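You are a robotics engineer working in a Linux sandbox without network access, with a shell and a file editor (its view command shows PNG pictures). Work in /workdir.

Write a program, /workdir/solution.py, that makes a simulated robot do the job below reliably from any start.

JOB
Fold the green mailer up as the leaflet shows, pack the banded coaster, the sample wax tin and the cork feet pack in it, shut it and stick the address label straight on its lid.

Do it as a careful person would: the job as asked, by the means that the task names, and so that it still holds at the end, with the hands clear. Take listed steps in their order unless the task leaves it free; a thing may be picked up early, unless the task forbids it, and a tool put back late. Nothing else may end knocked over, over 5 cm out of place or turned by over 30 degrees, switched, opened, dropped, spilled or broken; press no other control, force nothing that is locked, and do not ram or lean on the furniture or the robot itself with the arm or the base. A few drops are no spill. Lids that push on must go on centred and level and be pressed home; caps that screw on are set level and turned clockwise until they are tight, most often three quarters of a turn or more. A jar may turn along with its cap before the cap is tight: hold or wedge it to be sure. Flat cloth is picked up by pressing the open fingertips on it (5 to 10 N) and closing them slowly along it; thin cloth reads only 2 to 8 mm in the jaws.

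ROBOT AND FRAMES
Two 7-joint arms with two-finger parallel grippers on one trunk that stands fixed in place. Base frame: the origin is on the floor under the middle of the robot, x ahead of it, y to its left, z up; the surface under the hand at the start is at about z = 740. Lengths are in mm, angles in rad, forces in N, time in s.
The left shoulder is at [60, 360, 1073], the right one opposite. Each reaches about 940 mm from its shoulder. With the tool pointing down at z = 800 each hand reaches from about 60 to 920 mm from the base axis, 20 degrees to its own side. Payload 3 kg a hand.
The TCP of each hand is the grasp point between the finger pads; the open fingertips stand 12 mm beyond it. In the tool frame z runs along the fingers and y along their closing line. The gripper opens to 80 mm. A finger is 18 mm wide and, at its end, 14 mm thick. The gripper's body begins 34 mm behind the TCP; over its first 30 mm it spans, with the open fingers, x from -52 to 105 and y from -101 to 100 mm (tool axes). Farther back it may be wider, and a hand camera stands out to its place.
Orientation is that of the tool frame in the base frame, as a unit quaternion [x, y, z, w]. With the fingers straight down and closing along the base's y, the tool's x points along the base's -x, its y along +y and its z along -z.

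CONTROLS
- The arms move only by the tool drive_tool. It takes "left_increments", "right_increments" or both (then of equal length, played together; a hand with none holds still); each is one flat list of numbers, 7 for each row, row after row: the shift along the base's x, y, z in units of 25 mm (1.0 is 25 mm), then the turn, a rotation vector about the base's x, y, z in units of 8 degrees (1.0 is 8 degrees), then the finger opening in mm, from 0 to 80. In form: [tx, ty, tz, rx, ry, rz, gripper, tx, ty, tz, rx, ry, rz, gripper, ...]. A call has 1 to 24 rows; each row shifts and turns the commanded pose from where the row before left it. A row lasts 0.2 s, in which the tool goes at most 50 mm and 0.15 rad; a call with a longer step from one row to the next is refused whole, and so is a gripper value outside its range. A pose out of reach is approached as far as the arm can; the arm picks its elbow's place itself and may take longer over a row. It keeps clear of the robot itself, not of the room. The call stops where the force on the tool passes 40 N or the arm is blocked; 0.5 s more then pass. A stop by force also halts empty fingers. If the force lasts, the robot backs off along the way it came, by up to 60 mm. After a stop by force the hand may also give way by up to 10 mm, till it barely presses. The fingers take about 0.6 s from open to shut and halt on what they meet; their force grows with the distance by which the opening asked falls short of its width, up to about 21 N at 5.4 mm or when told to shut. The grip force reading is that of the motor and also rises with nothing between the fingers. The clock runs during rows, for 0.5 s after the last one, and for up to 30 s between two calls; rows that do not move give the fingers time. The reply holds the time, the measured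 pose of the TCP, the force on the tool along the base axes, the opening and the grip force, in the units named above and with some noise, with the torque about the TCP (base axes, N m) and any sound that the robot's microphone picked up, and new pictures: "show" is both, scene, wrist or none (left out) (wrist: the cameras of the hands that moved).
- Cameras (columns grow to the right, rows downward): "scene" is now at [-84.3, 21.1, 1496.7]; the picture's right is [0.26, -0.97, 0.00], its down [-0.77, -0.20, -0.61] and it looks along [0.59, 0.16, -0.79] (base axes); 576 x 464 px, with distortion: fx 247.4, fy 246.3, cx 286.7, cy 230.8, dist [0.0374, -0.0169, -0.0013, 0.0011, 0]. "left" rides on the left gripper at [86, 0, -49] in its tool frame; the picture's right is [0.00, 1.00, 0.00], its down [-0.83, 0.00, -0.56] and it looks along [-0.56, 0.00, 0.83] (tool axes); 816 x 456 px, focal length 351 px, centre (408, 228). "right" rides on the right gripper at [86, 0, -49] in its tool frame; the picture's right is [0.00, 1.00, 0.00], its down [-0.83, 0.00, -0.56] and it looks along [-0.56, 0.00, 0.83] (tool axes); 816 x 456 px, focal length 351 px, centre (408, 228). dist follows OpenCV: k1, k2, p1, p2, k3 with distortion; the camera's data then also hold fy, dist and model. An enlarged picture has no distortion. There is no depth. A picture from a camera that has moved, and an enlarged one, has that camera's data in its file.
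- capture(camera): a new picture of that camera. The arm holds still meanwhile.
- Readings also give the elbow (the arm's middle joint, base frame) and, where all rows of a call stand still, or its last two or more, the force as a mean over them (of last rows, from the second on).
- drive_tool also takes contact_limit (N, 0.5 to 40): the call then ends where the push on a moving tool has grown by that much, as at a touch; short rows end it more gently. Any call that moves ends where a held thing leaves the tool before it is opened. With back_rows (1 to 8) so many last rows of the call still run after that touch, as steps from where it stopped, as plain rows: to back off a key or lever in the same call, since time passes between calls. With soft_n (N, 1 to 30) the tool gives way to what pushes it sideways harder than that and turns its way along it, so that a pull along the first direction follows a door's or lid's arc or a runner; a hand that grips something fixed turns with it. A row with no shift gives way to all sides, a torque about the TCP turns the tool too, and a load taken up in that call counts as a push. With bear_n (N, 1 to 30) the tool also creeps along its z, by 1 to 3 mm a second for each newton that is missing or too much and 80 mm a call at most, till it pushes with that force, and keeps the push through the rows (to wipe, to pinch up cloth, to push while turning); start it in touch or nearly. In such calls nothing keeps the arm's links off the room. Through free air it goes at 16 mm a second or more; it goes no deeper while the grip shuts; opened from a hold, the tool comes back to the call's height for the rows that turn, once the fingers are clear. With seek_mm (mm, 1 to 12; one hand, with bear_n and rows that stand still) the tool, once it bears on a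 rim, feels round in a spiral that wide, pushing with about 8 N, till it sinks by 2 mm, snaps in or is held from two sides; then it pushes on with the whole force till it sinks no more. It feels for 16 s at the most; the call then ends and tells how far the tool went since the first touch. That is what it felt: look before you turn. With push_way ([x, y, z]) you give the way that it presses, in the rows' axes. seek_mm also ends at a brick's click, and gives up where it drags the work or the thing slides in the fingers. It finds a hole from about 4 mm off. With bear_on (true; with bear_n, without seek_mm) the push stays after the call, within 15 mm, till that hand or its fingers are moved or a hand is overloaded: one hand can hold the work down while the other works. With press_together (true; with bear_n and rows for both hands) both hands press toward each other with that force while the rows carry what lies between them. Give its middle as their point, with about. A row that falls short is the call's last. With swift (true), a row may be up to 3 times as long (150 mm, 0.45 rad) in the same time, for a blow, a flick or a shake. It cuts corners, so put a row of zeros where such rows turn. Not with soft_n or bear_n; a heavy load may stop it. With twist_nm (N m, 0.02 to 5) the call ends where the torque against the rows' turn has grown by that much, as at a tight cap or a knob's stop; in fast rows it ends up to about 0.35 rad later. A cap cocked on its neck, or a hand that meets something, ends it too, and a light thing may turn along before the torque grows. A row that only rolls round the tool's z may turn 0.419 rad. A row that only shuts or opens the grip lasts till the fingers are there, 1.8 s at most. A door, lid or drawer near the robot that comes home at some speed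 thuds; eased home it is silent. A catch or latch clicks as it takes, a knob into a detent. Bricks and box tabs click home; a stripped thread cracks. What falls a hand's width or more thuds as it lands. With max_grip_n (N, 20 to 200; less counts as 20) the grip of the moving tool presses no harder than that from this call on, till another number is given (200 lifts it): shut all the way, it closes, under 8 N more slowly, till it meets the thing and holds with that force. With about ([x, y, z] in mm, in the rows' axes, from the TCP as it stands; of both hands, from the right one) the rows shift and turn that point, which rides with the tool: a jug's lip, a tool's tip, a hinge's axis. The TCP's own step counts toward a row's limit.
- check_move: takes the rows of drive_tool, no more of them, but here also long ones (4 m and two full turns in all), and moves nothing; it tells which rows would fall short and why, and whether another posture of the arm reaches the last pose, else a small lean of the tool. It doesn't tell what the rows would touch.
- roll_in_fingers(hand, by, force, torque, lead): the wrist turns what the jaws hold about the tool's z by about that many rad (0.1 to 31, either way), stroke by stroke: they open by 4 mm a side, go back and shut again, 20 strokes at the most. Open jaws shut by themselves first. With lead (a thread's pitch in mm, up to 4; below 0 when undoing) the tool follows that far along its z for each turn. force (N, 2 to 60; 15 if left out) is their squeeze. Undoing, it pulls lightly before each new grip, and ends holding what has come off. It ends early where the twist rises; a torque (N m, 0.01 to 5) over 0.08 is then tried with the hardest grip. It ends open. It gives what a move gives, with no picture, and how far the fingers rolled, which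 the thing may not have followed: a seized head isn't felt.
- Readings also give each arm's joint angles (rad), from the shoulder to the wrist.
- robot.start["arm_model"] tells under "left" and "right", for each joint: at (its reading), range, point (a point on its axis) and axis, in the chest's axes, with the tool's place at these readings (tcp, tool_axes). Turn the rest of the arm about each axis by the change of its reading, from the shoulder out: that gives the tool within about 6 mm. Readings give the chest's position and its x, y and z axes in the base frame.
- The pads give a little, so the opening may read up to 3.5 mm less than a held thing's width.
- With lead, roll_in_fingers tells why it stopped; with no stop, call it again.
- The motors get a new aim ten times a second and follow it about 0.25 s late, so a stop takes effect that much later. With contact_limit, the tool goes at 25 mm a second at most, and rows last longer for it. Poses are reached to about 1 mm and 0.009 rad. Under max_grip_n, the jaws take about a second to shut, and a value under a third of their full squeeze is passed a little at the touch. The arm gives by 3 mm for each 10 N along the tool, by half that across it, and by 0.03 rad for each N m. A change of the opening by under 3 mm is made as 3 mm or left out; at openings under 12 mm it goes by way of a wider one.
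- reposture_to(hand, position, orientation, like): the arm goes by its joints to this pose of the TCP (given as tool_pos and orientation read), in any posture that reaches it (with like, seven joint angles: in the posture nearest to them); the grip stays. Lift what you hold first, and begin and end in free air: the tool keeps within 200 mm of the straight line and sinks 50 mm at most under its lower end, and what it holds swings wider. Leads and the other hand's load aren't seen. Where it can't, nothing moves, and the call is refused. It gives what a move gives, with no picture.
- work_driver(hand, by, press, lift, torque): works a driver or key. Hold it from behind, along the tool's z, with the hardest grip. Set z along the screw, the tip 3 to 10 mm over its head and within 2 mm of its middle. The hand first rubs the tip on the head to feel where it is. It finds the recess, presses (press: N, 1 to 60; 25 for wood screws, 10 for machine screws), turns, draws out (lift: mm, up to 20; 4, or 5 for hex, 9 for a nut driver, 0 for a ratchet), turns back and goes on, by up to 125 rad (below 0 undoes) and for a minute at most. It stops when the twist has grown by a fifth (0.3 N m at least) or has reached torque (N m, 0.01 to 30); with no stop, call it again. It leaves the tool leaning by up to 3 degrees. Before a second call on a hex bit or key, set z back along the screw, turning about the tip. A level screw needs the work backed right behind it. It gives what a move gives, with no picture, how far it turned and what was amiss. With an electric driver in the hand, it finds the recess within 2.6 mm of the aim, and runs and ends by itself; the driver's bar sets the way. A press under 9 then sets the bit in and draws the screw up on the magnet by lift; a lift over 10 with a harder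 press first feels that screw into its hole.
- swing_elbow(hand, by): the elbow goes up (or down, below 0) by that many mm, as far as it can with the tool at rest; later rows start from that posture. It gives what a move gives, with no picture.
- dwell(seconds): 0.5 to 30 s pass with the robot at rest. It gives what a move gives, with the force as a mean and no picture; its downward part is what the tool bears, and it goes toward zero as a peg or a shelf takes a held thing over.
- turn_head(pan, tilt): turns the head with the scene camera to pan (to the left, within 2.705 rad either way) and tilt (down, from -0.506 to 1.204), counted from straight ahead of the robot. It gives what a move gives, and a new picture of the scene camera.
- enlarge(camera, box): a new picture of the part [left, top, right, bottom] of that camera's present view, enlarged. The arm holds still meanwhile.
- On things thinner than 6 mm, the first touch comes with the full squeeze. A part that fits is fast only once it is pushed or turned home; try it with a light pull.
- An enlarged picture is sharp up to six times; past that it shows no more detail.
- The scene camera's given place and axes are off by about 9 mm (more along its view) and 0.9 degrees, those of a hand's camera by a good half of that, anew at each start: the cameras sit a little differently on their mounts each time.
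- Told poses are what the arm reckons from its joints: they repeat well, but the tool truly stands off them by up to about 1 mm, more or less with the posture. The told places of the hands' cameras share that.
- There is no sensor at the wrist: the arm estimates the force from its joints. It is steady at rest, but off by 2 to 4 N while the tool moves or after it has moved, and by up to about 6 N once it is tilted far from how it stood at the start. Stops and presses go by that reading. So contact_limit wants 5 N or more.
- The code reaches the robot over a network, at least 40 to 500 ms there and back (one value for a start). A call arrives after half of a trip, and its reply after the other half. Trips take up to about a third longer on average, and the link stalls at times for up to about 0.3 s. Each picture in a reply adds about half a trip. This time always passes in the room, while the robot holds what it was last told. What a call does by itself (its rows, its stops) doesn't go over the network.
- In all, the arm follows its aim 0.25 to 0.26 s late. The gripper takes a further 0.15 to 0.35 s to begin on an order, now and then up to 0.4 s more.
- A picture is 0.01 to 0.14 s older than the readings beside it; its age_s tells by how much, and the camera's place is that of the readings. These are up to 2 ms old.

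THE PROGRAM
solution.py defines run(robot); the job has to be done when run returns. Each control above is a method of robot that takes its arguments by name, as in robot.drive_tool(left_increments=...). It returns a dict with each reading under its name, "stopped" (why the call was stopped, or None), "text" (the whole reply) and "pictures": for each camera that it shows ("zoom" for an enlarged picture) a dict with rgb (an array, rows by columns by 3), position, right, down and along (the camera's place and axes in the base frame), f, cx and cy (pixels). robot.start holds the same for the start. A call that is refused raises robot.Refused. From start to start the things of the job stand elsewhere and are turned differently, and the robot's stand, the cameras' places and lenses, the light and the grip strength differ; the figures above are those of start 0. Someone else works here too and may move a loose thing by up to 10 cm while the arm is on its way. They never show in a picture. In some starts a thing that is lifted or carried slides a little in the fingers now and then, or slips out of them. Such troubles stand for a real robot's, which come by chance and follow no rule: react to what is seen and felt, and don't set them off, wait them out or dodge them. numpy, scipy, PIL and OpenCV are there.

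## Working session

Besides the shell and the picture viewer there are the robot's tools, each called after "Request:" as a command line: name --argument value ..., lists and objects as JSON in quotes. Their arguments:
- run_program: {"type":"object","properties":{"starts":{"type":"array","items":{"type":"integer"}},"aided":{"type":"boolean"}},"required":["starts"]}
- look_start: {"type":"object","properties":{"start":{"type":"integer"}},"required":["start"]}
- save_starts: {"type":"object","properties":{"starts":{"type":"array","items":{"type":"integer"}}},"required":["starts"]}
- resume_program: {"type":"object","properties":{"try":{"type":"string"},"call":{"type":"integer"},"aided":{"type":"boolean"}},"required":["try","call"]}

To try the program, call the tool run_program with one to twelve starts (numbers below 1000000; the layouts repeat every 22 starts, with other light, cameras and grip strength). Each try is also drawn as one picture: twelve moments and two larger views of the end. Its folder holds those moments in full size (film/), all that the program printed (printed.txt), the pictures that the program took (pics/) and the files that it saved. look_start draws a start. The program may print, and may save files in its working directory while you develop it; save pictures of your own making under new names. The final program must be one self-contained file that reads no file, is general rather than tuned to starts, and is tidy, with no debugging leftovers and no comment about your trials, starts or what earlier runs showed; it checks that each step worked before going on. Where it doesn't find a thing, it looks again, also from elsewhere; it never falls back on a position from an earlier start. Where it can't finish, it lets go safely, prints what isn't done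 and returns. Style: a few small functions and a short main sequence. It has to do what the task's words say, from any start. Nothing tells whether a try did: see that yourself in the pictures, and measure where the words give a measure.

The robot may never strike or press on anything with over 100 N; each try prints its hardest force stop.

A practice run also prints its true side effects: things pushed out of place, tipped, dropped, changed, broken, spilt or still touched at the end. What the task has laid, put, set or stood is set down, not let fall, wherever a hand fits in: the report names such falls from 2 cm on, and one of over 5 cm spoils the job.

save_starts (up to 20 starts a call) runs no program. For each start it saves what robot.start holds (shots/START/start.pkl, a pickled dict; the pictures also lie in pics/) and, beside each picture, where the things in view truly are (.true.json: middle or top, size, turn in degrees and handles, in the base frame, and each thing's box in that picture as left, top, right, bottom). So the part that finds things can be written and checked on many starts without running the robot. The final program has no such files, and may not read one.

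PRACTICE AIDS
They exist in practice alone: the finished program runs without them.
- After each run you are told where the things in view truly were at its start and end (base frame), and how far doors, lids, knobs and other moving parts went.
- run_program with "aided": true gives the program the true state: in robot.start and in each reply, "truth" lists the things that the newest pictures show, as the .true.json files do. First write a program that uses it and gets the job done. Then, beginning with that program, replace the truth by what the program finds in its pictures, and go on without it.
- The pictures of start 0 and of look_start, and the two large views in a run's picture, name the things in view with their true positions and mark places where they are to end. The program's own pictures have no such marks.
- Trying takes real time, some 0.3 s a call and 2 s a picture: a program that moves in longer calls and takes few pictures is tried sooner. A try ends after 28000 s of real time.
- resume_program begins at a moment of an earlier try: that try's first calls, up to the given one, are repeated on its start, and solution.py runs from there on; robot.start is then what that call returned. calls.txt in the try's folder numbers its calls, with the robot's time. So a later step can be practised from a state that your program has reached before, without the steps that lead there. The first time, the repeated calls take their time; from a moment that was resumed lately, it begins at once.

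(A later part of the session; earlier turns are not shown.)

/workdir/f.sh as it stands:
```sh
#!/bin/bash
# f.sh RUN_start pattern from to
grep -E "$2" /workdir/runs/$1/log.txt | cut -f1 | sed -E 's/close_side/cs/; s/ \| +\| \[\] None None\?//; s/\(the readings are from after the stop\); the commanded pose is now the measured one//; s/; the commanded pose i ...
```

```bash
cd /workdir; cat src/b_eyes.py; cat src/full.py src/w.py; cat src/hook.py
```

```text
class Eyes:
    """Keeps track of the mailer and finds the loose things."""

    def __init__(self, rig):
        self.rig, self.robot = rig, rig.robot
        self.errors, self.table, self.misled = {}, None, []
        self.wide = View(self.robot.turn_head(pan=0.05, tilt=0.92)['pictures']['scene'], 'scene', self.errors)
        self.forget()

    def forget(self):
        self.errors.update({camera: np.zeros(6) for camera in ('scene', 'left', 'right')})
        self.box, self.angles, self.seen = None, dict.fromkeys(PANELS, 0), {}

    def overview(self, middle, radius):
        """An enlarged picture of the scene camera."""
        ring = self.wide.project(middle + disc(radius)[0])
        window = np.clip([ring.min(0), ring.max(0)], 0, self.wide.level.shape[::-1])
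        reply = self.robot.enlarge(camera='scene', box=window.astype(int).ravel().tolist())
        return View(reply['pictures']['zoom'], 'scene', self.errors)

    def closeup(self, side):
        return View(self.robot.capture(camera=HAND[side])['pictures'][HAND[side]], HAND[side], self.errors)

    def seek(self, view, place, reach, swing):
        """The mailer's rough place, and how well it matches."""
        shape = mailer_faces(Frame(np.zeros(3), np.eye(3)), self.angles)
        return search(view, Look('green', [(1, shape)], 0, 340, 60), place, range(-swing, swing + 1, 5), reach, 5)

    def calibrate(self, views):
        """Find the cameras' errors on the flat blank, from a scene picture and some of the hands."""
        told = self.box
        box = fit_mailer(views[1:], self.seek(views[1], told, 75, 0)[0], self.angles)[0]
        true, seen = views[0].local(box.origin), views[0].local(told.origin)
        right, down = np.degrees(true[:2] / true[2] - seen[:2] / seen[2])
        self.errors['scene'] = vec(0, 0, 0, -down, right, 0)
        self.box = fit_mailer(views, box, self.angles, calibrate=True)[0]

    def sweep(self, view, box):
        """Crease angles that explain the picture better, found by changing one crease after another."""
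        @lru_cache(None)
        def cost(angles):
            return view.misfit(mailer_faces(box, dict(zip(PANELS, angles)))) + 3 * abs(angles - start).sum()

        def bent(angles, k):
            def best(options):
                return min(((*angles[:k], angle, *angles[k + 1:]) for angle in options), key=cost)

            return best(best([angles[k], *range(-12, 121, 12)])[k] + vec(0, -4, 4))

        start = vec(*self.angles.values())
        beam = [tuple(start)]
        for _ in range(5):
            last, beam = beam, sorted({bent(angles, k) for angles in beam for k in range(len(start))}, key=cost)[:3]
            if beam == last or view.misfit(mailer_faces(box, dict(zip(PANELS, beam[0])))) < 200:
                break
        return dict(zip(PANELS, beam[0]))

    def locate(self, side=RIGHT, **angles):
        """Measure the mailer anew; the angles are those expected of the creases that were worked."""
        angles = {part(name, side): angle for name, angle in angles.items()}
        self.angles.update(angles)
        views = [self.overview(self.box.at((0, 70, 30)), 330)]
        views += [self.closeup(hand) for hand in HAND if self.rig.pose(hand)[0][2] < 1000]
        fits, guess = [], (self.box, self.angles)
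        for stage in range(4):
            fit = fit_mailer(views, *guess, angles)
            fits += [(views[0].misfit(mailer_faces(*option)) + bias, option)
                     for option, bias in ((fit, 0), (guess, 200))]
            misfit, (box, fitted) = min(fits, key=lambda item: item[0])
            if misfit < 300 or stage == 3:
                break
            if stage == 1:
                guess = self.seek(views[0], self.seek(views[0], box, 130, 30)[0], 30, 5)[0], self.angles
            else:
                box = fit[0] if stage else box
                guess = box, self.sweep(views[0], box)
        self.box, self.seen = box, fitted
        changed = [key for key in PANELS if len(views) == 1 and abs(fitted[key] - self.angles[key]) > 10]
        self.angles.update({key: fitted[key] for key in changed + [key for key in angles if angles[key] % 90]})
        if misfit > 3000:
            raise Snag('the mailer does not look as it should')
        return box

    def demand(self, side=RIGHT, **least):
        for name, angle in least.items():
            if self.seen[part(name, side)] < angle:
                raise Snag('the %s is not folded far enough' % name.replace('_', ' '))

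    def stayed(self):
        """Whether the mailer is still where it was."""
        before, corners = self.box, vec((-100, -64, 0), (100, 64, 0))
        return np.linalg.norm(self.locate().at(corners) - before.at(corners), axis=1).max() < 6

    def recheck(self):
        if not self.stayed():
            raise Snag('the mailer has moved')

    def find(self, name):
        """Search the table for a loose thing; gives its place and the picture.

        The scene camera looks first and then a hand's, unless the scene camera has misled twice.
        """
        look, doubt = LOOKS[name]._replace(front=self.table.front + 10), self.misled.count(name) > 1
        areas = [Frame.flat(540, y, -90) for y in (330, 0, -330)]
        for close, area in product((doubt, not doubt), areas[::-1] if name == 'label' else areas):
            if close:
                side = LEFT if area.origin[1] >= 0 else RIGHT
                self.rig.enter(side, [area.pose((0, -20, 340), DOWN, FRONT)])
                view = self.closeup(side)
                self.rig.park(side)
            else:
                view = self.overview(area.at((0, 0, look.height)), 380)
            place, score = spot(view, look, area, 380)
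            if score > look.least:
                return place, view
        raise Snag('the %s was not found' % name)

    def refine(self, name, place):
        """The thing's place as the left hand sees it from nearby."""
        look = LOOKS[name]
        found, score = spot(self.closeup(LEFT), look._replace(swing=min(18, look.swing)), place, 20)
        if score < look.least + 0.08:
            self.misled.append(name)
            raise Snag('the %s is not where it was' % name)
        return found

    def lies_inside(self, name):
        """Whether the left hand sees the thing on the mailer's floor or on the coaster."""
        look, view = LOOKS[name], self.closeup(LEFT)
        for level in (3, 15):
            found, score = spot(view, look, self.box.moved((0, 0, level)), 75)
            if score > look.least - 0.1 and (abs(self.box.local(found.origin)[:2]) < (85, 50)).all():
                return True
        return False

    def label_on_lid(self):
        """The label's u, v and turn, if it lies on the lid."""
        box, look = self.locate(), LOOKS['label']._replace(height=68, swing=27)
        found, score = spot(self.overview(box.at((0, 0, 68)), 160), look, box, 40)
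        return (*box.local(found.origin)[:2], found.yaw - box.yaw) if score > look.least - 0.1 else None

    def measure_table(self, view):
        """Its edges, and the leaflet on it, from a scene picture of the flat blank."""
        pixels, (x, y, _) = view.project(GRID), self.box.origin
        top = tidied(view.sample(view.wood | view.green, pixels), (3, 3), (5, 5))[:, abs(GRID[0, :, 1] - y - 80) < 200]
        xs = GRID[:, :1, 0]
        front = np.clip(np.median((xs * (top == 0) * (xs < x - 100)).max(0)), x - 200, x - 130)
        back = np.clip(np.median((xs * top).max(0)), x + 300, x + 480)
        tall = tidied(view.sample(view.white, pixels), (15, 15), (1, 41)) * (xs > x)
        self.table = Table(front, back, np.ones(tall.shape), clearance(1 - tall))

    def chart(self, names=()):
        """Map how far each spot of the table is from these loose things and from all that is not table."""
        view = self.overview(self.box.at((0, 70, 0)), 520)
        if not self.table:
            self.measure_table(view)
        pixels = view.project(GRID)
        free = tidied(view.sample(view.wood | view.green, pixels), (3, 3), (1, 1))
        hidden = view.sample(view.silhouette(mailer_faces(self.box, self.angles)), pixels)
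        hidden = cv2.dilate(hidden, np.ones((5, 5))) > 0
        free[hidden] = self.table.room[hidden] > 0
        free[GRID[..., 0] < self.table.front + 15] = 1
        for name in names:
            with suppress(Snag):
                spots, corners = self.find(name)[0].local(GRID), LOOKS[name].layers[0][1][0]
                free[(abs(spots) < abs(corners).max(0))[..., :2].all(2)] = 0
        self.table = self.table._replace(room=clearance(free))

    def crowding(self, pose):
        """How much too near a hand that comes down to this pose gets to the wall and to the mailer."""
        hand, card = pose[0] + HULL @ pose[1].T, mailer_outline(self.box, self.angles, 10)
        gaps = np.linalg.norm(card[:, None, :2] - hand[:, :2], axis=2)[card[:, 2:] > hand[:, 2] - 8]
        return max(0, hand[:, 0].max() - self.table.back + 4) + 25 - gaps.min(initial=25)


def survey(rig, eyes):
    """Find the flat blank, and look at it with both hands to learn how the cameras truly sit."""
    for side in HAND:
        rig.park(side)
    eyes.forget()
    middle = Frame.flat(480, 40, -90)
    views = [eyes.overview(middle.at((0, 90, 0)), 460)]
    box, score = eyes.seek(views[0], middle, 220, 45)
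    if score < 0.55:
        raise Snag('the blank was not found')
    eyes.box = box = fit_mailer(views, box, eyes.angles)[0]
    for side in HAND:
        poses = [box.on(side).pose(point, DOWN, camera, 80) for point, camera in
                 (((150, -20, 200), FRONT), ((-50, -20, 200), FRONT), ((70, 130, 190), OUT), ((80, -40, 120), OUT))]
        rig.enter(side, poses)
        for pose in poses:
            rig.go(side, [pose] + STILL)
            views.append(eyes.closeup(side))
        rig.park(side)
    if views[0].differs(eyes.overview(middle.at((0, 90, 0)), 460)):
        raise Snag('the blank has moved')
    eyes.calibrate(views)
    eyes.recheck()


TRIES = 9
_press = Rig.press
def _p(self, side, force, *a, **k):
    _press(self, side, force, *a, **k)
    if sys._getframe(1).f_code.co_name == 'shut': print('GAP %.1f' % (self.pose(RIGHT)[0][2] - push_pose(EYES.box, 0)[0][2]))
Rig.press = _p
_li = Eyes.lies_inside
def _l(e, name):
    n0 = DEV.n; r = _li(e, name)
    print('INSIDE', {k.split()[-2]: e.box.local(vec(*v['centre'])).round().tolist() for k, v in DEV.things.items() if v['t'] > n0 and k in ('banded coaster', 'sample wax tin', 'cork feet pack')})
    return r
Eyes.lies_inside = _l
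_take = take_label
def take_label(rig, eyes):
    p = _take(rig, eyes); print('PINCH', tuple(p)); return p
TRIES = 1
WATCH = ()


import sys, pickle, os
from PIL import Image
np.set_printoptions(precision=1, suppress=True, linewidth=200)
class Dev:
    """stands between the program and the robot: logs, keeps truth and pictures"""
    def __init__(s, robot):
        s.robot = robot; s.Refused = robot.Refused; s.mock = getattr(robot, 'mock', 0) is True; s.calls = 0; s.n = 0; s.things = {}; s.views = []; s.zs = 0; s.pics = []; s.box = None
        s.log = open('log.txt', 'w', buffering=1); sys.stdout = s.log
        s.start = robot.start
        if 'time' not in s.start: s.start = dict(robot.dwell(seconds=0.5)); s.calls = 1
        s.start = dict(s.start, arm_model=robot.start.get('arm_model') or ARM_MODEL); s.r = s.start; s.note(s.start)
    def note(s, r):
        s.n += 1
        if 'time' in r: s.r = r
        for x in r.get('truth') or []: s.things[x['name'].replace('green mailer ', '')] = dict(x, t=s.n)
    def where(s):
        f = sys._getframe(2); out = []
        while f and f.f_code.co_name not in ('run', '_run', 'main'):
            if 'self' not in f.f_locals and 's' not in f.f_locals and f.f_code.co_name not in ('attempt', '<lambda>', 'work', 'g', 'resumed'): out.append((f.f_code.co_name, f.f_lineno - f.f_code.co_firstlineno))
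            f = f.f_back
        return out
    def __getattr__(s, name):
        def call(**kw):
            w = s.where(); tag = '/'.join(n for n, _ in w[::-1][:2]) + (':%d' % w[::-1][:2][-1][1] if w else '')
            if s.mock: s.robot.tag = tag
            try: r = getattr(s.robot, name)(**kw)
            except s.Refused as e: print('REFUSED', tag, name, str(e)[:120], np.round(kw.get('like', 0), 2).tolist()); raise
            s.calls += 1; s.note(r)
            if name == 'turn_head': s.scene = r['pictures']['scene']
            if name in ('capture', 'enlarge'): s.pics.append((kw['camera'], list(r['pictures'].values())[0]))
            if name in ('drive_tool', 'reposture_to'):
                extra = [l[:170] for l in r['text'].split('\n') if l and not l.startswith(('time', 'left_', 'right_', 'chest', 'head', 'left joints', 'right joints', 'stops so', 'truth'))]
                if extra: print('#%d NOTE' % s.calls, tag, extra)
                if not s.mock:
                    k = s.calls; watch = name == 'drive_tool' and (r['stopped'] or any(n in WATCH for n, _ in w))
                    if watch: s.snap('scene')
                    print('%s%d' % ('#' if watch else '~', k), tag, s.line(watch), '\t', r['left_joint angles'], r['right_joint angles'])
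                    if watch and EYES and EYES.box and (r['stopped'] or any(n in ZOOM or '%s:%d' % (n, l) in ZOOM for n, l in w)): s.zoom(tag)
            return r
        return call
    def line(s, truth=True):
        r = s.r; M = s.box.turn if s.box else np.eye(3); out = ''
        if truth:
            t = s.things.get('green mailer', {})
            out = '| ' + s.angles() + ' | %s %s %s%s' % ([int(x) for x in t.get('centre', [])], t.get('yaw'), t.get('tilt'), '' if t.get('t') == s.n else '?')
        return out + ''.join(' %s %s %s/%.0f' % (h[0].upper(), (M.T @ r[h + '_contact_force']).round().astype(int), r[h + '_grip_width'], r.get(h + '_grasp_force', 0)) for h in HAND.values())
    def angles(s):
        T = s.things
        for w, k in (('back wall', 'left back ear'), ('back wall', 'right back ear'), ('front wall', 'left front ear'), ('front wall', 'right front ear')):
            e = T.get(k)
            if e and e['t'] == s.n and T.get(w, {}).get('t') != s.n and T['green mailer']['tilt'] < 2:
                a = vec(*e['axis']); a *= np.sign(a[2]); a = rot(UP, -T['green mailer']['yaw']) @ a; T[w] = dict(now=np.degrees(np.arctan2(a[2], a[1] * (1 if 'back' in w else -1))), t=s.n)
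        return ' '.join(''.join(w[0] for w in k.split()).upper() + '=%.4g' % round(v['now'], 1) for k, v in sorted(T.items()) if 'now' in v and v['t'] == s.n and abs(v['now']) > 1.5)
    def snap(s, cam, box=None):
        r = s.robot.enlarge(camera=cam, box=box) if box else s.robot.capture(camera=cam); s.calls += 1; s.note(r)
        if cam == 'scene' and not box: s.scene = r['pictures'][cam]
        return r['pictures']['zoom' if box else cam]
    def window(s, half):
        p = s.scene; d = EYES.box.origin + (30, 0, 50) - p['position']; z = d @ p['along']
        x, y = p['cx'] + p['f'] * (d @ p['right']) / z, p['cy'] + p['f'] * (d @ p['down']) / z
        return [int(x - half * 1.24), int(y - half), int(x + half * 1.24), int(y + half)]
    def zoom(s, name):
        im = s.snap('scene', s.window(75))['rgb'].copy(); s.zs += 1; cv2.putText(im, name, (5, 22), 0, 0.6, (255, 255, 0), 2); Image.fromarray(im).save('z%02d.png' % s.zs)
    def true_box(s, prior):
        T = {k: v for k, v in s.things.items() if s.mock or v['t'] > s.fresh}; A = []; B = []; t = T.get('green mailer'); yaw = t['yaw'] if t else None
        if t and t['tilt'] < 3: A.append((0, 0)); B.append(t['centre'][:2])
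        for k, a in {'left outer wall': (-103.2, 0), 'right outer wall': (103.2, 0), 'front wall': (0, -63.8), 'back wall': (0, 63.8)}.items():
            if 'pivot' in T.get(k, {}): A.append(a); B.append(T[k]['pivot'][:2])
        if len(A) < 2 and yaw is None or not A: return None
        A = np.array(A, float); B = np.array(B, float); a = A - A.mean(0); b = B - B.mean(0)
        if len(A) > 1:
            y = np.degrees(np.arctan2((a[:, 0] * b[:, 1] - a[:, 1] * b[:, 0]).sum(), (a * b).sum())); yaw = y if yaw is None else np.clip(y, yaw - 0.5, yaw + 0.5)
        s.box = Frame.flat(*(B.mean(0) - rot(UP, yaw)[:2, :2] @ A.mean(0)), yaw)
        return s.box
EYES = None; TRIES = 3; RESUME = None
NAME = {k: (('', 'right ', 'left ')[k[1]] + dict(base='base', front='front wall', back='back wall', lid='lid', tuck='tuck flap', front_ear='front ear', back_ear='back ear', outer='outer wall', top='wall top', inner='inner wall', wing='lid wing')[k[0]]) for k in PANELS}
def state_of(e): return dict(errors={k: v.round(3).tolist() for k, v in e.errors.items()}, box=e.box and [*map(float, e.box.origin[:2].round(2)), round(float(e.box.yaw), 2)], angles={k: round(float(v), 1) for k, v in e.angles.items()}, table=e.table and [round(float(x)) for x in e.table[:2]])
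def spy(name):
    f = getattr(Eyes, name)
    def g(e, *a, **kw):
        D = DEV; SCORES.clear(); D.pics = []; D.fresh = n0 = D.n; k = D.calls; before = state_of(e); w = D.where(); tag = '/'.join(n for n, _ in w[::-1][:2]); res = None; text = ''
        try: res = f(e, *a, **kw); return res
        finally:
            T = {a: b for a, b in D.things.items() if b['t'] > n0}
            if name == 'locate':
                t = D.true_box(None); D.box = e.box; text = 'at %s ' % state_of(e)['box']
                if t: text += 'err %s ' % np.r_[t.local(e.box.origin)[:2], e.box.yaw - t.yaw]
                text += 'mis %.0f ' % View(D.pics[0][1], 'scene', e.errors).misfit(mailer_faces(e.box, e.seen))
                for c in PANELS:
                    tr = T.get(NAME[c], {}).get('now')
                    if (abs(e.seen[c]) > 3 or abs(tr or 0) > 3) and not (abs(e.seen[c] - 90) < 4 and abs((tr or 90) - 90) < 3 and c[0] not in ('wing', 'lid', 'tuck', 'front', 'back')): text += ''.join(w[0] for w in NAME[c].split()).upper() + ('=%.0f' % e.seen[c] if tr is None else '%.0f' % tr + ('(%.0f)' % e.seen[c] if abs(tr - e.seen[c]) > 3 else '')) + ' '
            elif name == 'lies_inside': text = '%s %s' % (a[0], res)
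            elif name == 'label_on_lid': text = str(res and np.array(res))
            elif res is not None:
                res = res[0] if name == 'find' else res
                t = T.get(dict(coaster='coaster stand', tin='sample wax tin', cork='cork feet pack', label='address label')[a[0]]); text = '%s %s %.0f' % (a[0], res.origin[:2], res.yaw)
                if t: text += ' err %s %.1f' % (res.origin[:2] - t['centre'][:2], (res.yaw - t['yaw'] + 45) % 90 - 45)
            print('@%d' % k, tag, name, text, '' if name == 'locate' else 'score %s' % np.round(SCORES, 2).tolist())
            D.views.append(dict(call=k, fn=name, args=[x if not isinstance(x, Frame) else [*x.origin[:2], x.yaw] for x in a], kw=kw, before=before, where=w, things=T, r={a: b for a, b in D.r.items() if a not in ('pictures', 'truth', 'text')},
                pics=[(c, dict(p, rgb=cv2.imencode('.png', p['rgb'])[1])) for c, p in D.pics]))
            pickle.dump(D.views, open('views.pkl', 'wb'))
    setattr(Eyes, name, g)
for _n in ('locate', 'find', 'refine', 'lies_inside', 'label_on_lid'): spy(_n)
SCORES = []; _spot = spot
def spot(*a):
    r = _spot(*a); SCORES.append(r[1]); return r
_best_grip = best_grip
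def best_grip(rig, eyes, name, place, view):
    g = _best_grip(rig, eyes, name, place, view); p = grip_poses(place, g)[1]; print('GRIP', name, g[1:5], 'z', (100 * p[1][:, 2]).round(), 'x', (100 * p[1][:, 0]).round(), 'crowd %.0f' % eyes.crowding(p)); return g
_attempt = attempt
def attempt(rig, eyes, step, details):
    global EYES
    EYES = eyes; k = [i for i, x in enumerate(STEPS) if x[1] is step and list(x[2:]) == list(details)][0]; count = [0]
    print('STEP %d call %d t=%.0f' % (k, DEV.calls, DEV.r['time']), step.__name__, '\t', state_of(eyes))
    def work(*a):
        count[0] += 1
        try: return step(*a)
        except Snag as e:
            if eyes.box: DEV.snap('scene'); print('SNAG', DEV.calls, e, DEV.line()); DEV.zoom('snag')
            if count[0] >= TRIES: raise Quit()
            raise
    return _attempt(rig, eyes, step if step is survey else work, details)
class Quit(Exception): pass
def PREP(rig, e, S, k):
    if k > 1:
        e.chart()
        if S.get('table'): e.table = e.table._replace(front=S['table'][0], back=S['table'][1])
def resumed(robot):
    global EYES
    k, S = RESUME; rig = Rig(robot); EYES = e = Eyes(rig)
    e.errors.update({a: vec(*b) for a, b in S['errors'].items()}); e.box = Frame.flat(*S['box']); e.angles = {**e.angles, **S['angles']}; e.seen = dict(e.angles); PREP(rig, e, S, k)
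    for _, step, *details in STEPS[k:]:
        if not attempt(rig, e, step, details): return
_run = run
def run(robot):
    global DEV
    DEV = Dev(robot)
    try: (main if 'main' in globals() else resumed if RESUME else _run)(DEV)
    except Quit: pass
    print('END t=%.0f calls=%d' % (DEV.r['time'], DEV.calls))
WATCH = ZOOM = ()
ARM_MODEL={'left': {'at': [0.02251, -0.51714, -0.01833, 2.57995, -0.01012, 1.07896, 0.01187], 'range': [[-2.86234, 2.86234], [-1.72788, 1.72788], [-2.86234, 2.86234], [0.10472, 3.03687], [-2.86234, 2.86234], [-0.57596, 3.12414], [-3.64774, 2.07694]], 'point': [[60.0, 360.0, 0.0], [60.0, 360.0, 0.0], [-96.2, 363.5, 274.7], [-24.5, 363.4, 315.5], [352.9, 359.9, 206.8], [352.9, 359.9, 206.8], [440.9, 358.9, 99.7]], 'axis': [[0.0, 0.0, -1.0], [0.0225, 0.9997, 0.0], [0.4942, -0.0111, -0.8693], [0.0066, 0.9999, -0.009], [-0.8813, 0.0101, 0.4724], [0.0113, 0.9999, -0.0001], [0.0001, 0.0001, 1.0]], 'slides': [False, False, False, False, False, False, False], 'tcp': [440.9, 358.9, -0.3], 'tool_axes': [[-1.0, -0.0005, 0.0001], [-0.0005, 1.0, -0.0001], [-0.0001, -0.0001, -1.0]]}, 'right': {'at': [0.40823, 0.44733, 0.08133, 1.41564, -0.03665, 1.28002, 0.49236], 'range': [[-2.86234, 2.86234], [-1.72788, 1.72788], [-2.86234, 2.86234], [0.10472, 3.03687], [-2.86234, 2.86234], [-0.57596, 3.12414], [-3.64774, 2.07694]], 'point': [[60.0, -360.0, 0.0], [60.0, -360.0, 0.0], [185.4, -305.7, 284.9], [250.8, -270.1, 249.3], [597.3, -87.8, 218.3], [597.3, -87.8, 218.3], [674.9, -46.2, 111.3]], 'axis': [[0.0, 0.0, 1.0], [-0.3971, 0.9178, 0.0], [0.397, 0.1717, 0.9016], [-0.4629, 0.8857, 0.0351], [0.8444, 0.4527, -0.2866], [-0.4725, 0.8813, 0.0], [0.0, 0.0, -1.0]], 'slides': [False, False, False, False, False, False, False], 'tcp': [674.9, -46.2, 11.3], 'tool_axes': [[-1.0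, 0.0002, 0.0], [0.0002, 1.0, 0.0], [0.0, 0.0, -1.0]]}}
```

```bash
cd /workdir; for s in 280 281 284; do echo == $s; ./f.sh 154_start$s 'SNAG|Trouble|Not done|^STEP|^END' 0 9999 200; tail -5 runs/154_start$s/printed.txt | cut -c1-200; done
```

```text
== 280
STEP 0 call 1 t=1 survey 
STEP 1 call 31 t=58 raise_walls 
STEP 2 call 106 t=220 fold_ears 
STEP 3 call 132 t=284 fold_ears 
STEP 4 call 158 t=348 crease_flap 
STEP 5 call 188 t=403 cs 
STEP 6 call 239 t=536 cs 
STEP 7 call 278 t=610 pack 
SNAG 282 the coaster is out of reach L [1 0 0] 26.5/0 R [0 0 1] 36.4/0
Trouble: the coaster is out of reach
SNAG 291 the coaster is out of reach L [1 0 0] 26.5/0 R [0 1 1] 36.4/0
Trouble: the coaster is out of reach
SNAG 300 the coaster is out of reach L [1 0 0] 26.5/0 R [0 1 1] 36.4/0
Trouble: the coaster is out of reach
SNAG 309 the coaster is out of reach L [1 0 0] 26.5/0 R [0 1 1] 36.4/0
Trouble: the coaster is out of reach
SNAG 318 the coaster is out of reach L [1 0 0] 26.5/0 R [0 0 1] 36.4/0
Trouble: the coaster is out of reach
Not done: pack the coaster; pack the tin; pack the cork feet; fold the left wing in; fold the right wing in; fold the tuck flap in; shut the lid; stick the label on; press the label down
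END t=669 calls=322
== 281
STEP 0 call 1 t=1 survey 
STEP 1 call 31 t=53 raise_walls 
SNAG 98 the mailer does not look as it should L [-2  2  0] 0.0/31 R [1 2 1] 55.8/0
Trouble: the mailer does not look as it should
Trouble: the mailer does not look as it should
Trouble: the mailer does not look as it should
Trouble: the mailer does not look as it should
Trouble: the mailer does not look as it should
Not done: raise the front and the back wall; fold the left ears in; fold the right ears in; crease the right flap; roll the right wall over; roll the left wall over; pack the coaster; pack the tin; pa
END t=357 calls=118
== 284
STEP 0 call 1 t=1 survey 
STEP 1 call 32 t=52 raise_walls 
STEP 2 call 102 t=182 fold_ears 
STEP 3 call 128 t=244 fold_ears 
STEP 4 call 154 t=304 crease_flap 
STEP 5 call 184 t=355 cs 
STEP 6 call 237 t=475 cs 
STEP 7 call 276 t=547 pack 
STEP 8 call 302 t=593 pack 
SNAG 310 the tin is not in the fingers L [ 0  0 -1] 0.0/31 R [-1  1  2] 35.6/0
Trouble: the tin is not in the fingers
STEP 9 call 341 t=657 pack 
STEP 10 call 365 t=694 fold_wing 
STEP 11 call 389 t=738 fold_wing 
STEP 12 call 410 t=779 fold_tuck 
SNAG 415 the mailer has moved L [-1  0 -1] 49.7/0 R [0 0 1] 69.9/0
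Trouble: the mailer has moved
SNAG 427 the mailer has moved L [ 0 -1  0] 49.7/0 R [-1  1  1] 69.9/0
Trouble: the mailer has moved
SNAG 439 the mailer has moved L [ 0  0 -1] 49.7/0 R [ 1 -1  0] 69.9/0
Trouble: the mailer has moved
SNAG 451 the mailer has moved L [ 1 -1 -1] 49.7/0 R [ 0 -1  0] 69.9/0
Trouble: the mailer has moved
SNAG 463 the mailer has moved L [ 0 -1 -1] 49.7/0 R [ 1 -2  0] 69.9/0
Trouble: the mailer has moved
Not done: fold the tuck flap in; shut the lid; stick the label on; press the label down
END t=864 calls=469
```

```bash
cd /workdir; ./f.sh 154_start280 '^@|GRIP' 225 300 220; echo; ./f.sh 154_start280 '^@' 0 110 200; echo ======; ./f.sh 154_start284 '^@|^~|^#' 405 432 220; ls runs/154_start28[014]
```

```text
@238 cs locate at [452.99, -13.27, -91.97] mis 0 FW=88 BW=87 LOW=7  
@241 cs/second_wall locate at [453.13, -12.67, -92.43] mis 0 FW=87 BW=87 LOW=6  
@245 cs/second_wall locate at [451.72, -12.92, -92.36] mis 0 FW=88 BW=87 LOW=6  
@259 cs/second_wall locate at [451.17, -12.22, -92.72] mis 37 FW=87 BW=87  
@277 cs locate at [452.57, -11.94, -90.16] mis 0 FW=87 BW=89  
@278 pack/pick find coaster [ 666.4 -703.3] -138 score [0.54, 0.54, 0.58]
@286  locate at [452.56, -11.86, -90.18] mis 0 FW=87 BW=89  
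@287 pack/pick find coaster [ 673.1 -709.9] -138 score [0.54, 0.54, 0.59]
@295  locate at [452.57, -11.85, -90.19] mis 0 FW=87 BW=89  
@296 pack/pick find coaster [ 672.7 -709.7] -139 score [0.54, 0.54, 0.58]

@30 survey locate at [416.66, -19.39, -67.91] mis 0  
@32 raise_walls find coaster [ 493.1 -481.4] -72 score [0.54, 0.5, 0.52, 0.41, 0.47, 0.59]
@47 raise_walls find tin [555.5 345.8] -90 score [0.63]
@48 raise_walls find cork [562.7 254.2] -108 score [0.69]
@53 raise_walls/raise_back locate at [416.14, -19.28, -67.93] mis 0  
@105 raise_walls locate at [431.58, -10.95, -90.74] mis 0 FW=58 BW=64  
@108 fold_ears/hold_front locate at [432.33, -10.98, -90.65] mis 0 FW=63 BW=64  
======
~405 fold_wing:10  L [0 0 0] 2.5/41 R [ 0 -1  1] 69.9/0 
~406 fold_wing:10  L [ 0  0 -1] 2.5/40 R [0 0 0] 69.9/0 
~407 fold_wing:11  L [ 0  0 -2] 35.6/0 R [0 1 0] 69.9/0 
~408 fold_wing:12  L [ 0 -1 -2] 35.6/0 R [1 0 1] 69.9/0 
~409 fold_wing:12  L [ 0  0 -1] 35.6/0 R [0 1 0] 69.9/0 
@409 fold_wing locate at [502.51, 109.1, -89.91] mis 107 FW=87 BW=89 LLW=91 RLW=91  
~411 fold_tuck/hold_front:2  L [-1  0 -1] 35.6/0 R [0 0 1] 69.9/0 
~412 fold_tuck/hold_front:2  L [-1  0 -1] 49.7/0 R [0 0 1] 69.9/0 
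@412 fold_tuck/hold_front locate at [505.5, 110.74, -88.38] mis 11 FW=88 BW=90 LLW=91 RLW=91  
~418 let_go:11  L [-1  0 -1] 63.7/0 R [0 0 0] 69.9/0 
~419 let_go:12  L [-2  1 -1] 63.7/0 R [1 0 0] 69.9/0 
~420 let_go:14  L [-1 -1 -1] 63.7/0 R [1 0 1] 69.9/0 
~421 let_go:14  L [-1  0 -1] 63.7/0 R [1 0 1] 69.9/0 
@421  locate at [502.44, 109.09, -89.84] mis 128 FW=87 BW=89 LLW=91 RLW=91  
~423 fold_tuck/hold_front:2  L [ 0  1 -1] 63.7/0 R [2 0 2] 69.9/0 
~424 fold_tuck/hold_front:2  L [ 0 -1  0] 49.7/0 R [-1  1  1] 69.9/0 
@424 fold_tuck/hold_front locate at [505.66, 110.75, -88.35] mis 13 FW=88 BW=90 LLW=91 RLW=91  
~430 let_go:11  L [-1  0  0] 63.7/0 R [-1 -1  2] 69.9/0 
~431 let_go:12  L [ 0  0 -1] 63.7/0 R [ 0  0 -1] 69.9/0 
~432 let_go:14  L [-1 -1 -1] 63.7/0 R [-1  0  2] 69.9/0 
runs/154_start280:
calls.txt
film
film.png
log.txt
pics
printed.txt
solution.py
views.pkl
z01.png
z02.png
z03.png
z04.png
z05.png
z06.png

runs/154_start281:
calls.txt
film
film.png
log.txt
pics
printed.txt
solution.py
views.pkl
z01.png

runs/154_start284:
calls.txt
film
film.png
log.txt
pics
printed.txt
solution.py
views.pkl
z01.png
z02.png
z03.png
z04.png
z05.png
z06.png
z07.png
z08.png
```

```bash
cd /workdir; ./f.sh 154_start281 '^@|^~|^#|SNAG' 31 104 200
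```

```text
@32 raise_walls find coaster [580.6 379.3] -127 score [0.72]
@33 raise_walls find tin [648.7 495. ] -90 score [0.62]
@34 raise_walls find cork [695.  351.1] -158 score [0.72]
~36 raise_walls/raise_back:2  L [-1 -1  0] 80.0/0 R [-1 -2  1] 80.0/0 
~37 raise_walls/raise_back:2  L [-1 -1  1] 0.0/30 R [ 0 -1  0] 80.0/0 
~38 raise_walls/raise_back:3  L [ 1 -1  0] 0.0/30 R [1 1 0] 80.0/0 
~39 raise_walls/raise_back:3  L [-1  1  0] 0.0/31 R [ 1 -1  0] 70.0/0 
@39 raise_walls/raise_back locate at [461.78, 84.52, -78.99] mis 0  
~43 raise_walls/raise_back:6  L [-1  0  0] 0.0/30 R [ 1 -1  0] 70.0/0 
~44 raise_walls/raise_back:6  L [-1 -1  1] 0.0/30 R [ 1 -1  0] 70.0/0 
~45 raise_walls/raise_back:6  L [-5 -6 27] 0.0/31 R [ 1 -1  0] 70.0/0 
~46 raise_walls/raise_back:6  L [-5 -6 28] 0.0/31 R [-1  1  1] 70.0/0 
~47 raise_walls/raise_back:6  L [-5 -6 28] 0.0/31 R [-1  0  2] 70.0/0 
~48 raise_walls/raise_back:6  L [-5 -6 27] 0.0/31 R [-1  1  2] 70.0/0 
~49 raise_walls/raise_back:6  L [-5 -6 27] 0.0/31 R [ 0 -1  1] 70.2/1 
~50 raise_walls/raise_back:6  L [-5 -6 27] 0.0/31 R [ 1 -4  1] 70.5/1 
~51 raise_walls/raise_back:6  L [-5 -6 27] 0.0/31 R [ 2 -5  1] 70.7/3 
~52 raise_walls/raise_back:6  L [-2 -1 25] 0.0/30 R [  3 -10   0] 71.2/5 
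~53 raise_walls/raise_back:6  L [-2  1 25] 0.0/30 R [  3 -12   0] 71.5/6 
~54 raise_walls/raise_back:6  L [-3  2 27] 0.0/30 R [ 3 -9  4] 71.1/5 
~55 raise_walls/raise_back:6  L [-3  2 26] 0.0/30 R [ 0 -2  1] 70.0/0 
~56 raise_walls/raise_back:6  L [-3  1 27] 0.0/30 R [1 0 2] 70.0/0 
~57 raise_walls/raise_back:6  L [-3  1 27] 0.0/31 R [0 0 1] 70.0/0 
~58 raise_walls/raise_back:6  L [-3  1 27] 0.0/31 R [ 1 -1  1] 70.0/0 
~59 raise_walls/raise_back:6  L [-3  1 27] 0.0/30 R [ 0 -2  1] 70.0/0 
~60 raise_walls/raise_back:6  L [-3  1 27] 0.0/31 R [ 0 -3  1] 70.0/0 
~61 raise_walls/raise_back:6  L [-3  1 27] 0.0/31 R [ 0 -2  1] 70.0/0 
~62 raise_walls/raise_back:6  L [-3  2 26] 0.0/31 R [ 0 -1  1] 70.0/0 
~63 raise_walls/raise_back:6  L [-3  1 27] 0.0/31 R [-1  0  2] 70.0/0 
~64 raise_walls/raise_back:6  L [-3  1 26] 0.0/31 R [ 0 -1  2] 70.1/0 
~65 raise_walls/raise_back:6  L [-3  1 27] 0.0/31 R [ 0 -2  2] 70.2/1 
~66 raise_walls/raise_back:6  L [-3  1 26] 0.0/30 R [ 1 -5  2] 70.5/2 
~67 raise_walls/raise_back:6  L [-3  2 26] 0.0/31 R [ 1 -6  2] 70.8/3 
~68 raise_walls/raise_back:6  L [-3  2 26] 0.0/30 R [ 1 -5  3] 70.3/1 
~69 raise_walls/raise_back:6  L [-4  1 28] 0.0/31 R [ 0 -3  2] 40.5/0 
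~70 raise_walls/raise_back:6  L [-3  2 26] 0.0/31 R [ 2 -3  6] 2.6/40 
~71 raise_walls/raise_back:6  L [-3  2 26] 0.0/30 R [ 0 -3  5] 2.5/40 
~72 raise_walls/raise_back:6  L [-3  3 25] 0.0/31 R [  9 -15  17] 16.4/3 
~73 raise_walls/raise_back:6  L [-3  1 26] 0.0/30 R [3 3 3] 2.5/41 
~74 raise_walls/raise_back:6  L [1 3 8] 0.0/30 R [1 0 3] 2.5/40 
~75 raise_walls/raise_back:6  L [-1 -1  0] 0.0/31 R [2 0 2] 2.4/40 
~76 raise_walls/raise_back:8  L [-1 -2  0] 0.0/31 R [-1  1  0] 2.4/40 
~77 raise_walls/raise_back:8  L [-1  0  0] 0.0/31 R [-2  0  1] 2.4/40 
~78 raise_walls/raise_back:8  L [ 0 -2  1] 0.0/31 R [-1  1  1] 2.4/40 
~79 raise_walls/raise_back:8  L [ -5 -10  26] 0.0/30 R [-2  2  1] 2.4/40 
~80 raise_walls/raise_back:8  L [-5 -8 28] 0.0/31 R [ 2 -4  3] 2.4/40 
~81 raise_walls/raise_back:8  L [-4 -7 27] 0.0/31 R [ 0 -2  8] 2.3/40 
~82 raise_walls/raise_back:8  L [ 0 -2  8] 0.0/31 R [ 0 -1 11] 2.3/40 
~83 raise_walls/raise_back:8  L [0 0 1] 0.0/30 R [ 1  1 12] 2.4/39 
~84 raise_walls/raise_back:8  L [-1 -1  1] 0.0/30 R [-1  0  4] 2.4/40 
~85 raise_walls/raise_back:8  L [-1 -1  1] 0.0/31 R [ 1  3 10] 2.4/40 
~86 raise_walls/raise_back:8  L [-1 -2 -1] 0.0/30 R [-1  0  4] 2.2/40 
~87 raise_walls/raise_back:8  L [ 0 -2  0] 0.0/31 R [1 3 3] 2.2/40 
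~88 raise_walls/raise_back:9  L [ 0 -2 -2] 0.0/31 R [1 3 2] 2.2/40 
~89 raise_walls/raise_back:9  L [0 2 0] 0.0/30 R [1 1 2] 2.3/40 
~90 raise_walls/shift_mailer:4  L [0 1 1] 0.0/31 R [-1  0  3] 2.3/40 
~91 raise_walls/overbend_front:1  L [0 1 1] 0.0/30 R [-1  0  5] 2.3/40 
~92 raise_walls/overbend_front:2  L [1 1 0] 0.0/31 R [ 2 -1  6] 2.2/40 
~93 raise_walls/overbend_front:3  L [-1  1  0] 0.0/30 R [1 1 1] 55.8/0 
~94 raise_walls/overbend_front:5  L [-2  1 -1] 0.0/30 R [ 1  0 -2] 55.8/0 
~95 raise_walls:9  L [-1  1  0] 0.0/31 R [0 2 0] 55.8/0 
~96 raise_walls:9  L [-2  2  0] 0.0/31 R [2 1 1] 55.8/0 
@96 raise_walls locate at [491.26, 31.8, -91.75] mis 6509 FW=62 BW=116 LLW=28 ROW=60 RWT=100 RLW=48  
SNAG 98 the mailer does not look as it should L [-2  2  0] 0.0/31 R [1 2 1] 55.8/0
~101 let_go:14  L [-2  2  0] 0.0/31 R [1 2 1] 55.8/0 
~102 let_go:14  L [-2  1  0] 0.0/30 R [1 2 1] 55.8/0 
@102  locate at [491.26, 31.8, -91.75] mis 5331 FW=68 BW=116 TF=-4 LOW=-4 LWT=-4 LLW=28 ROW=60 RWT=36 RLW=48  
```

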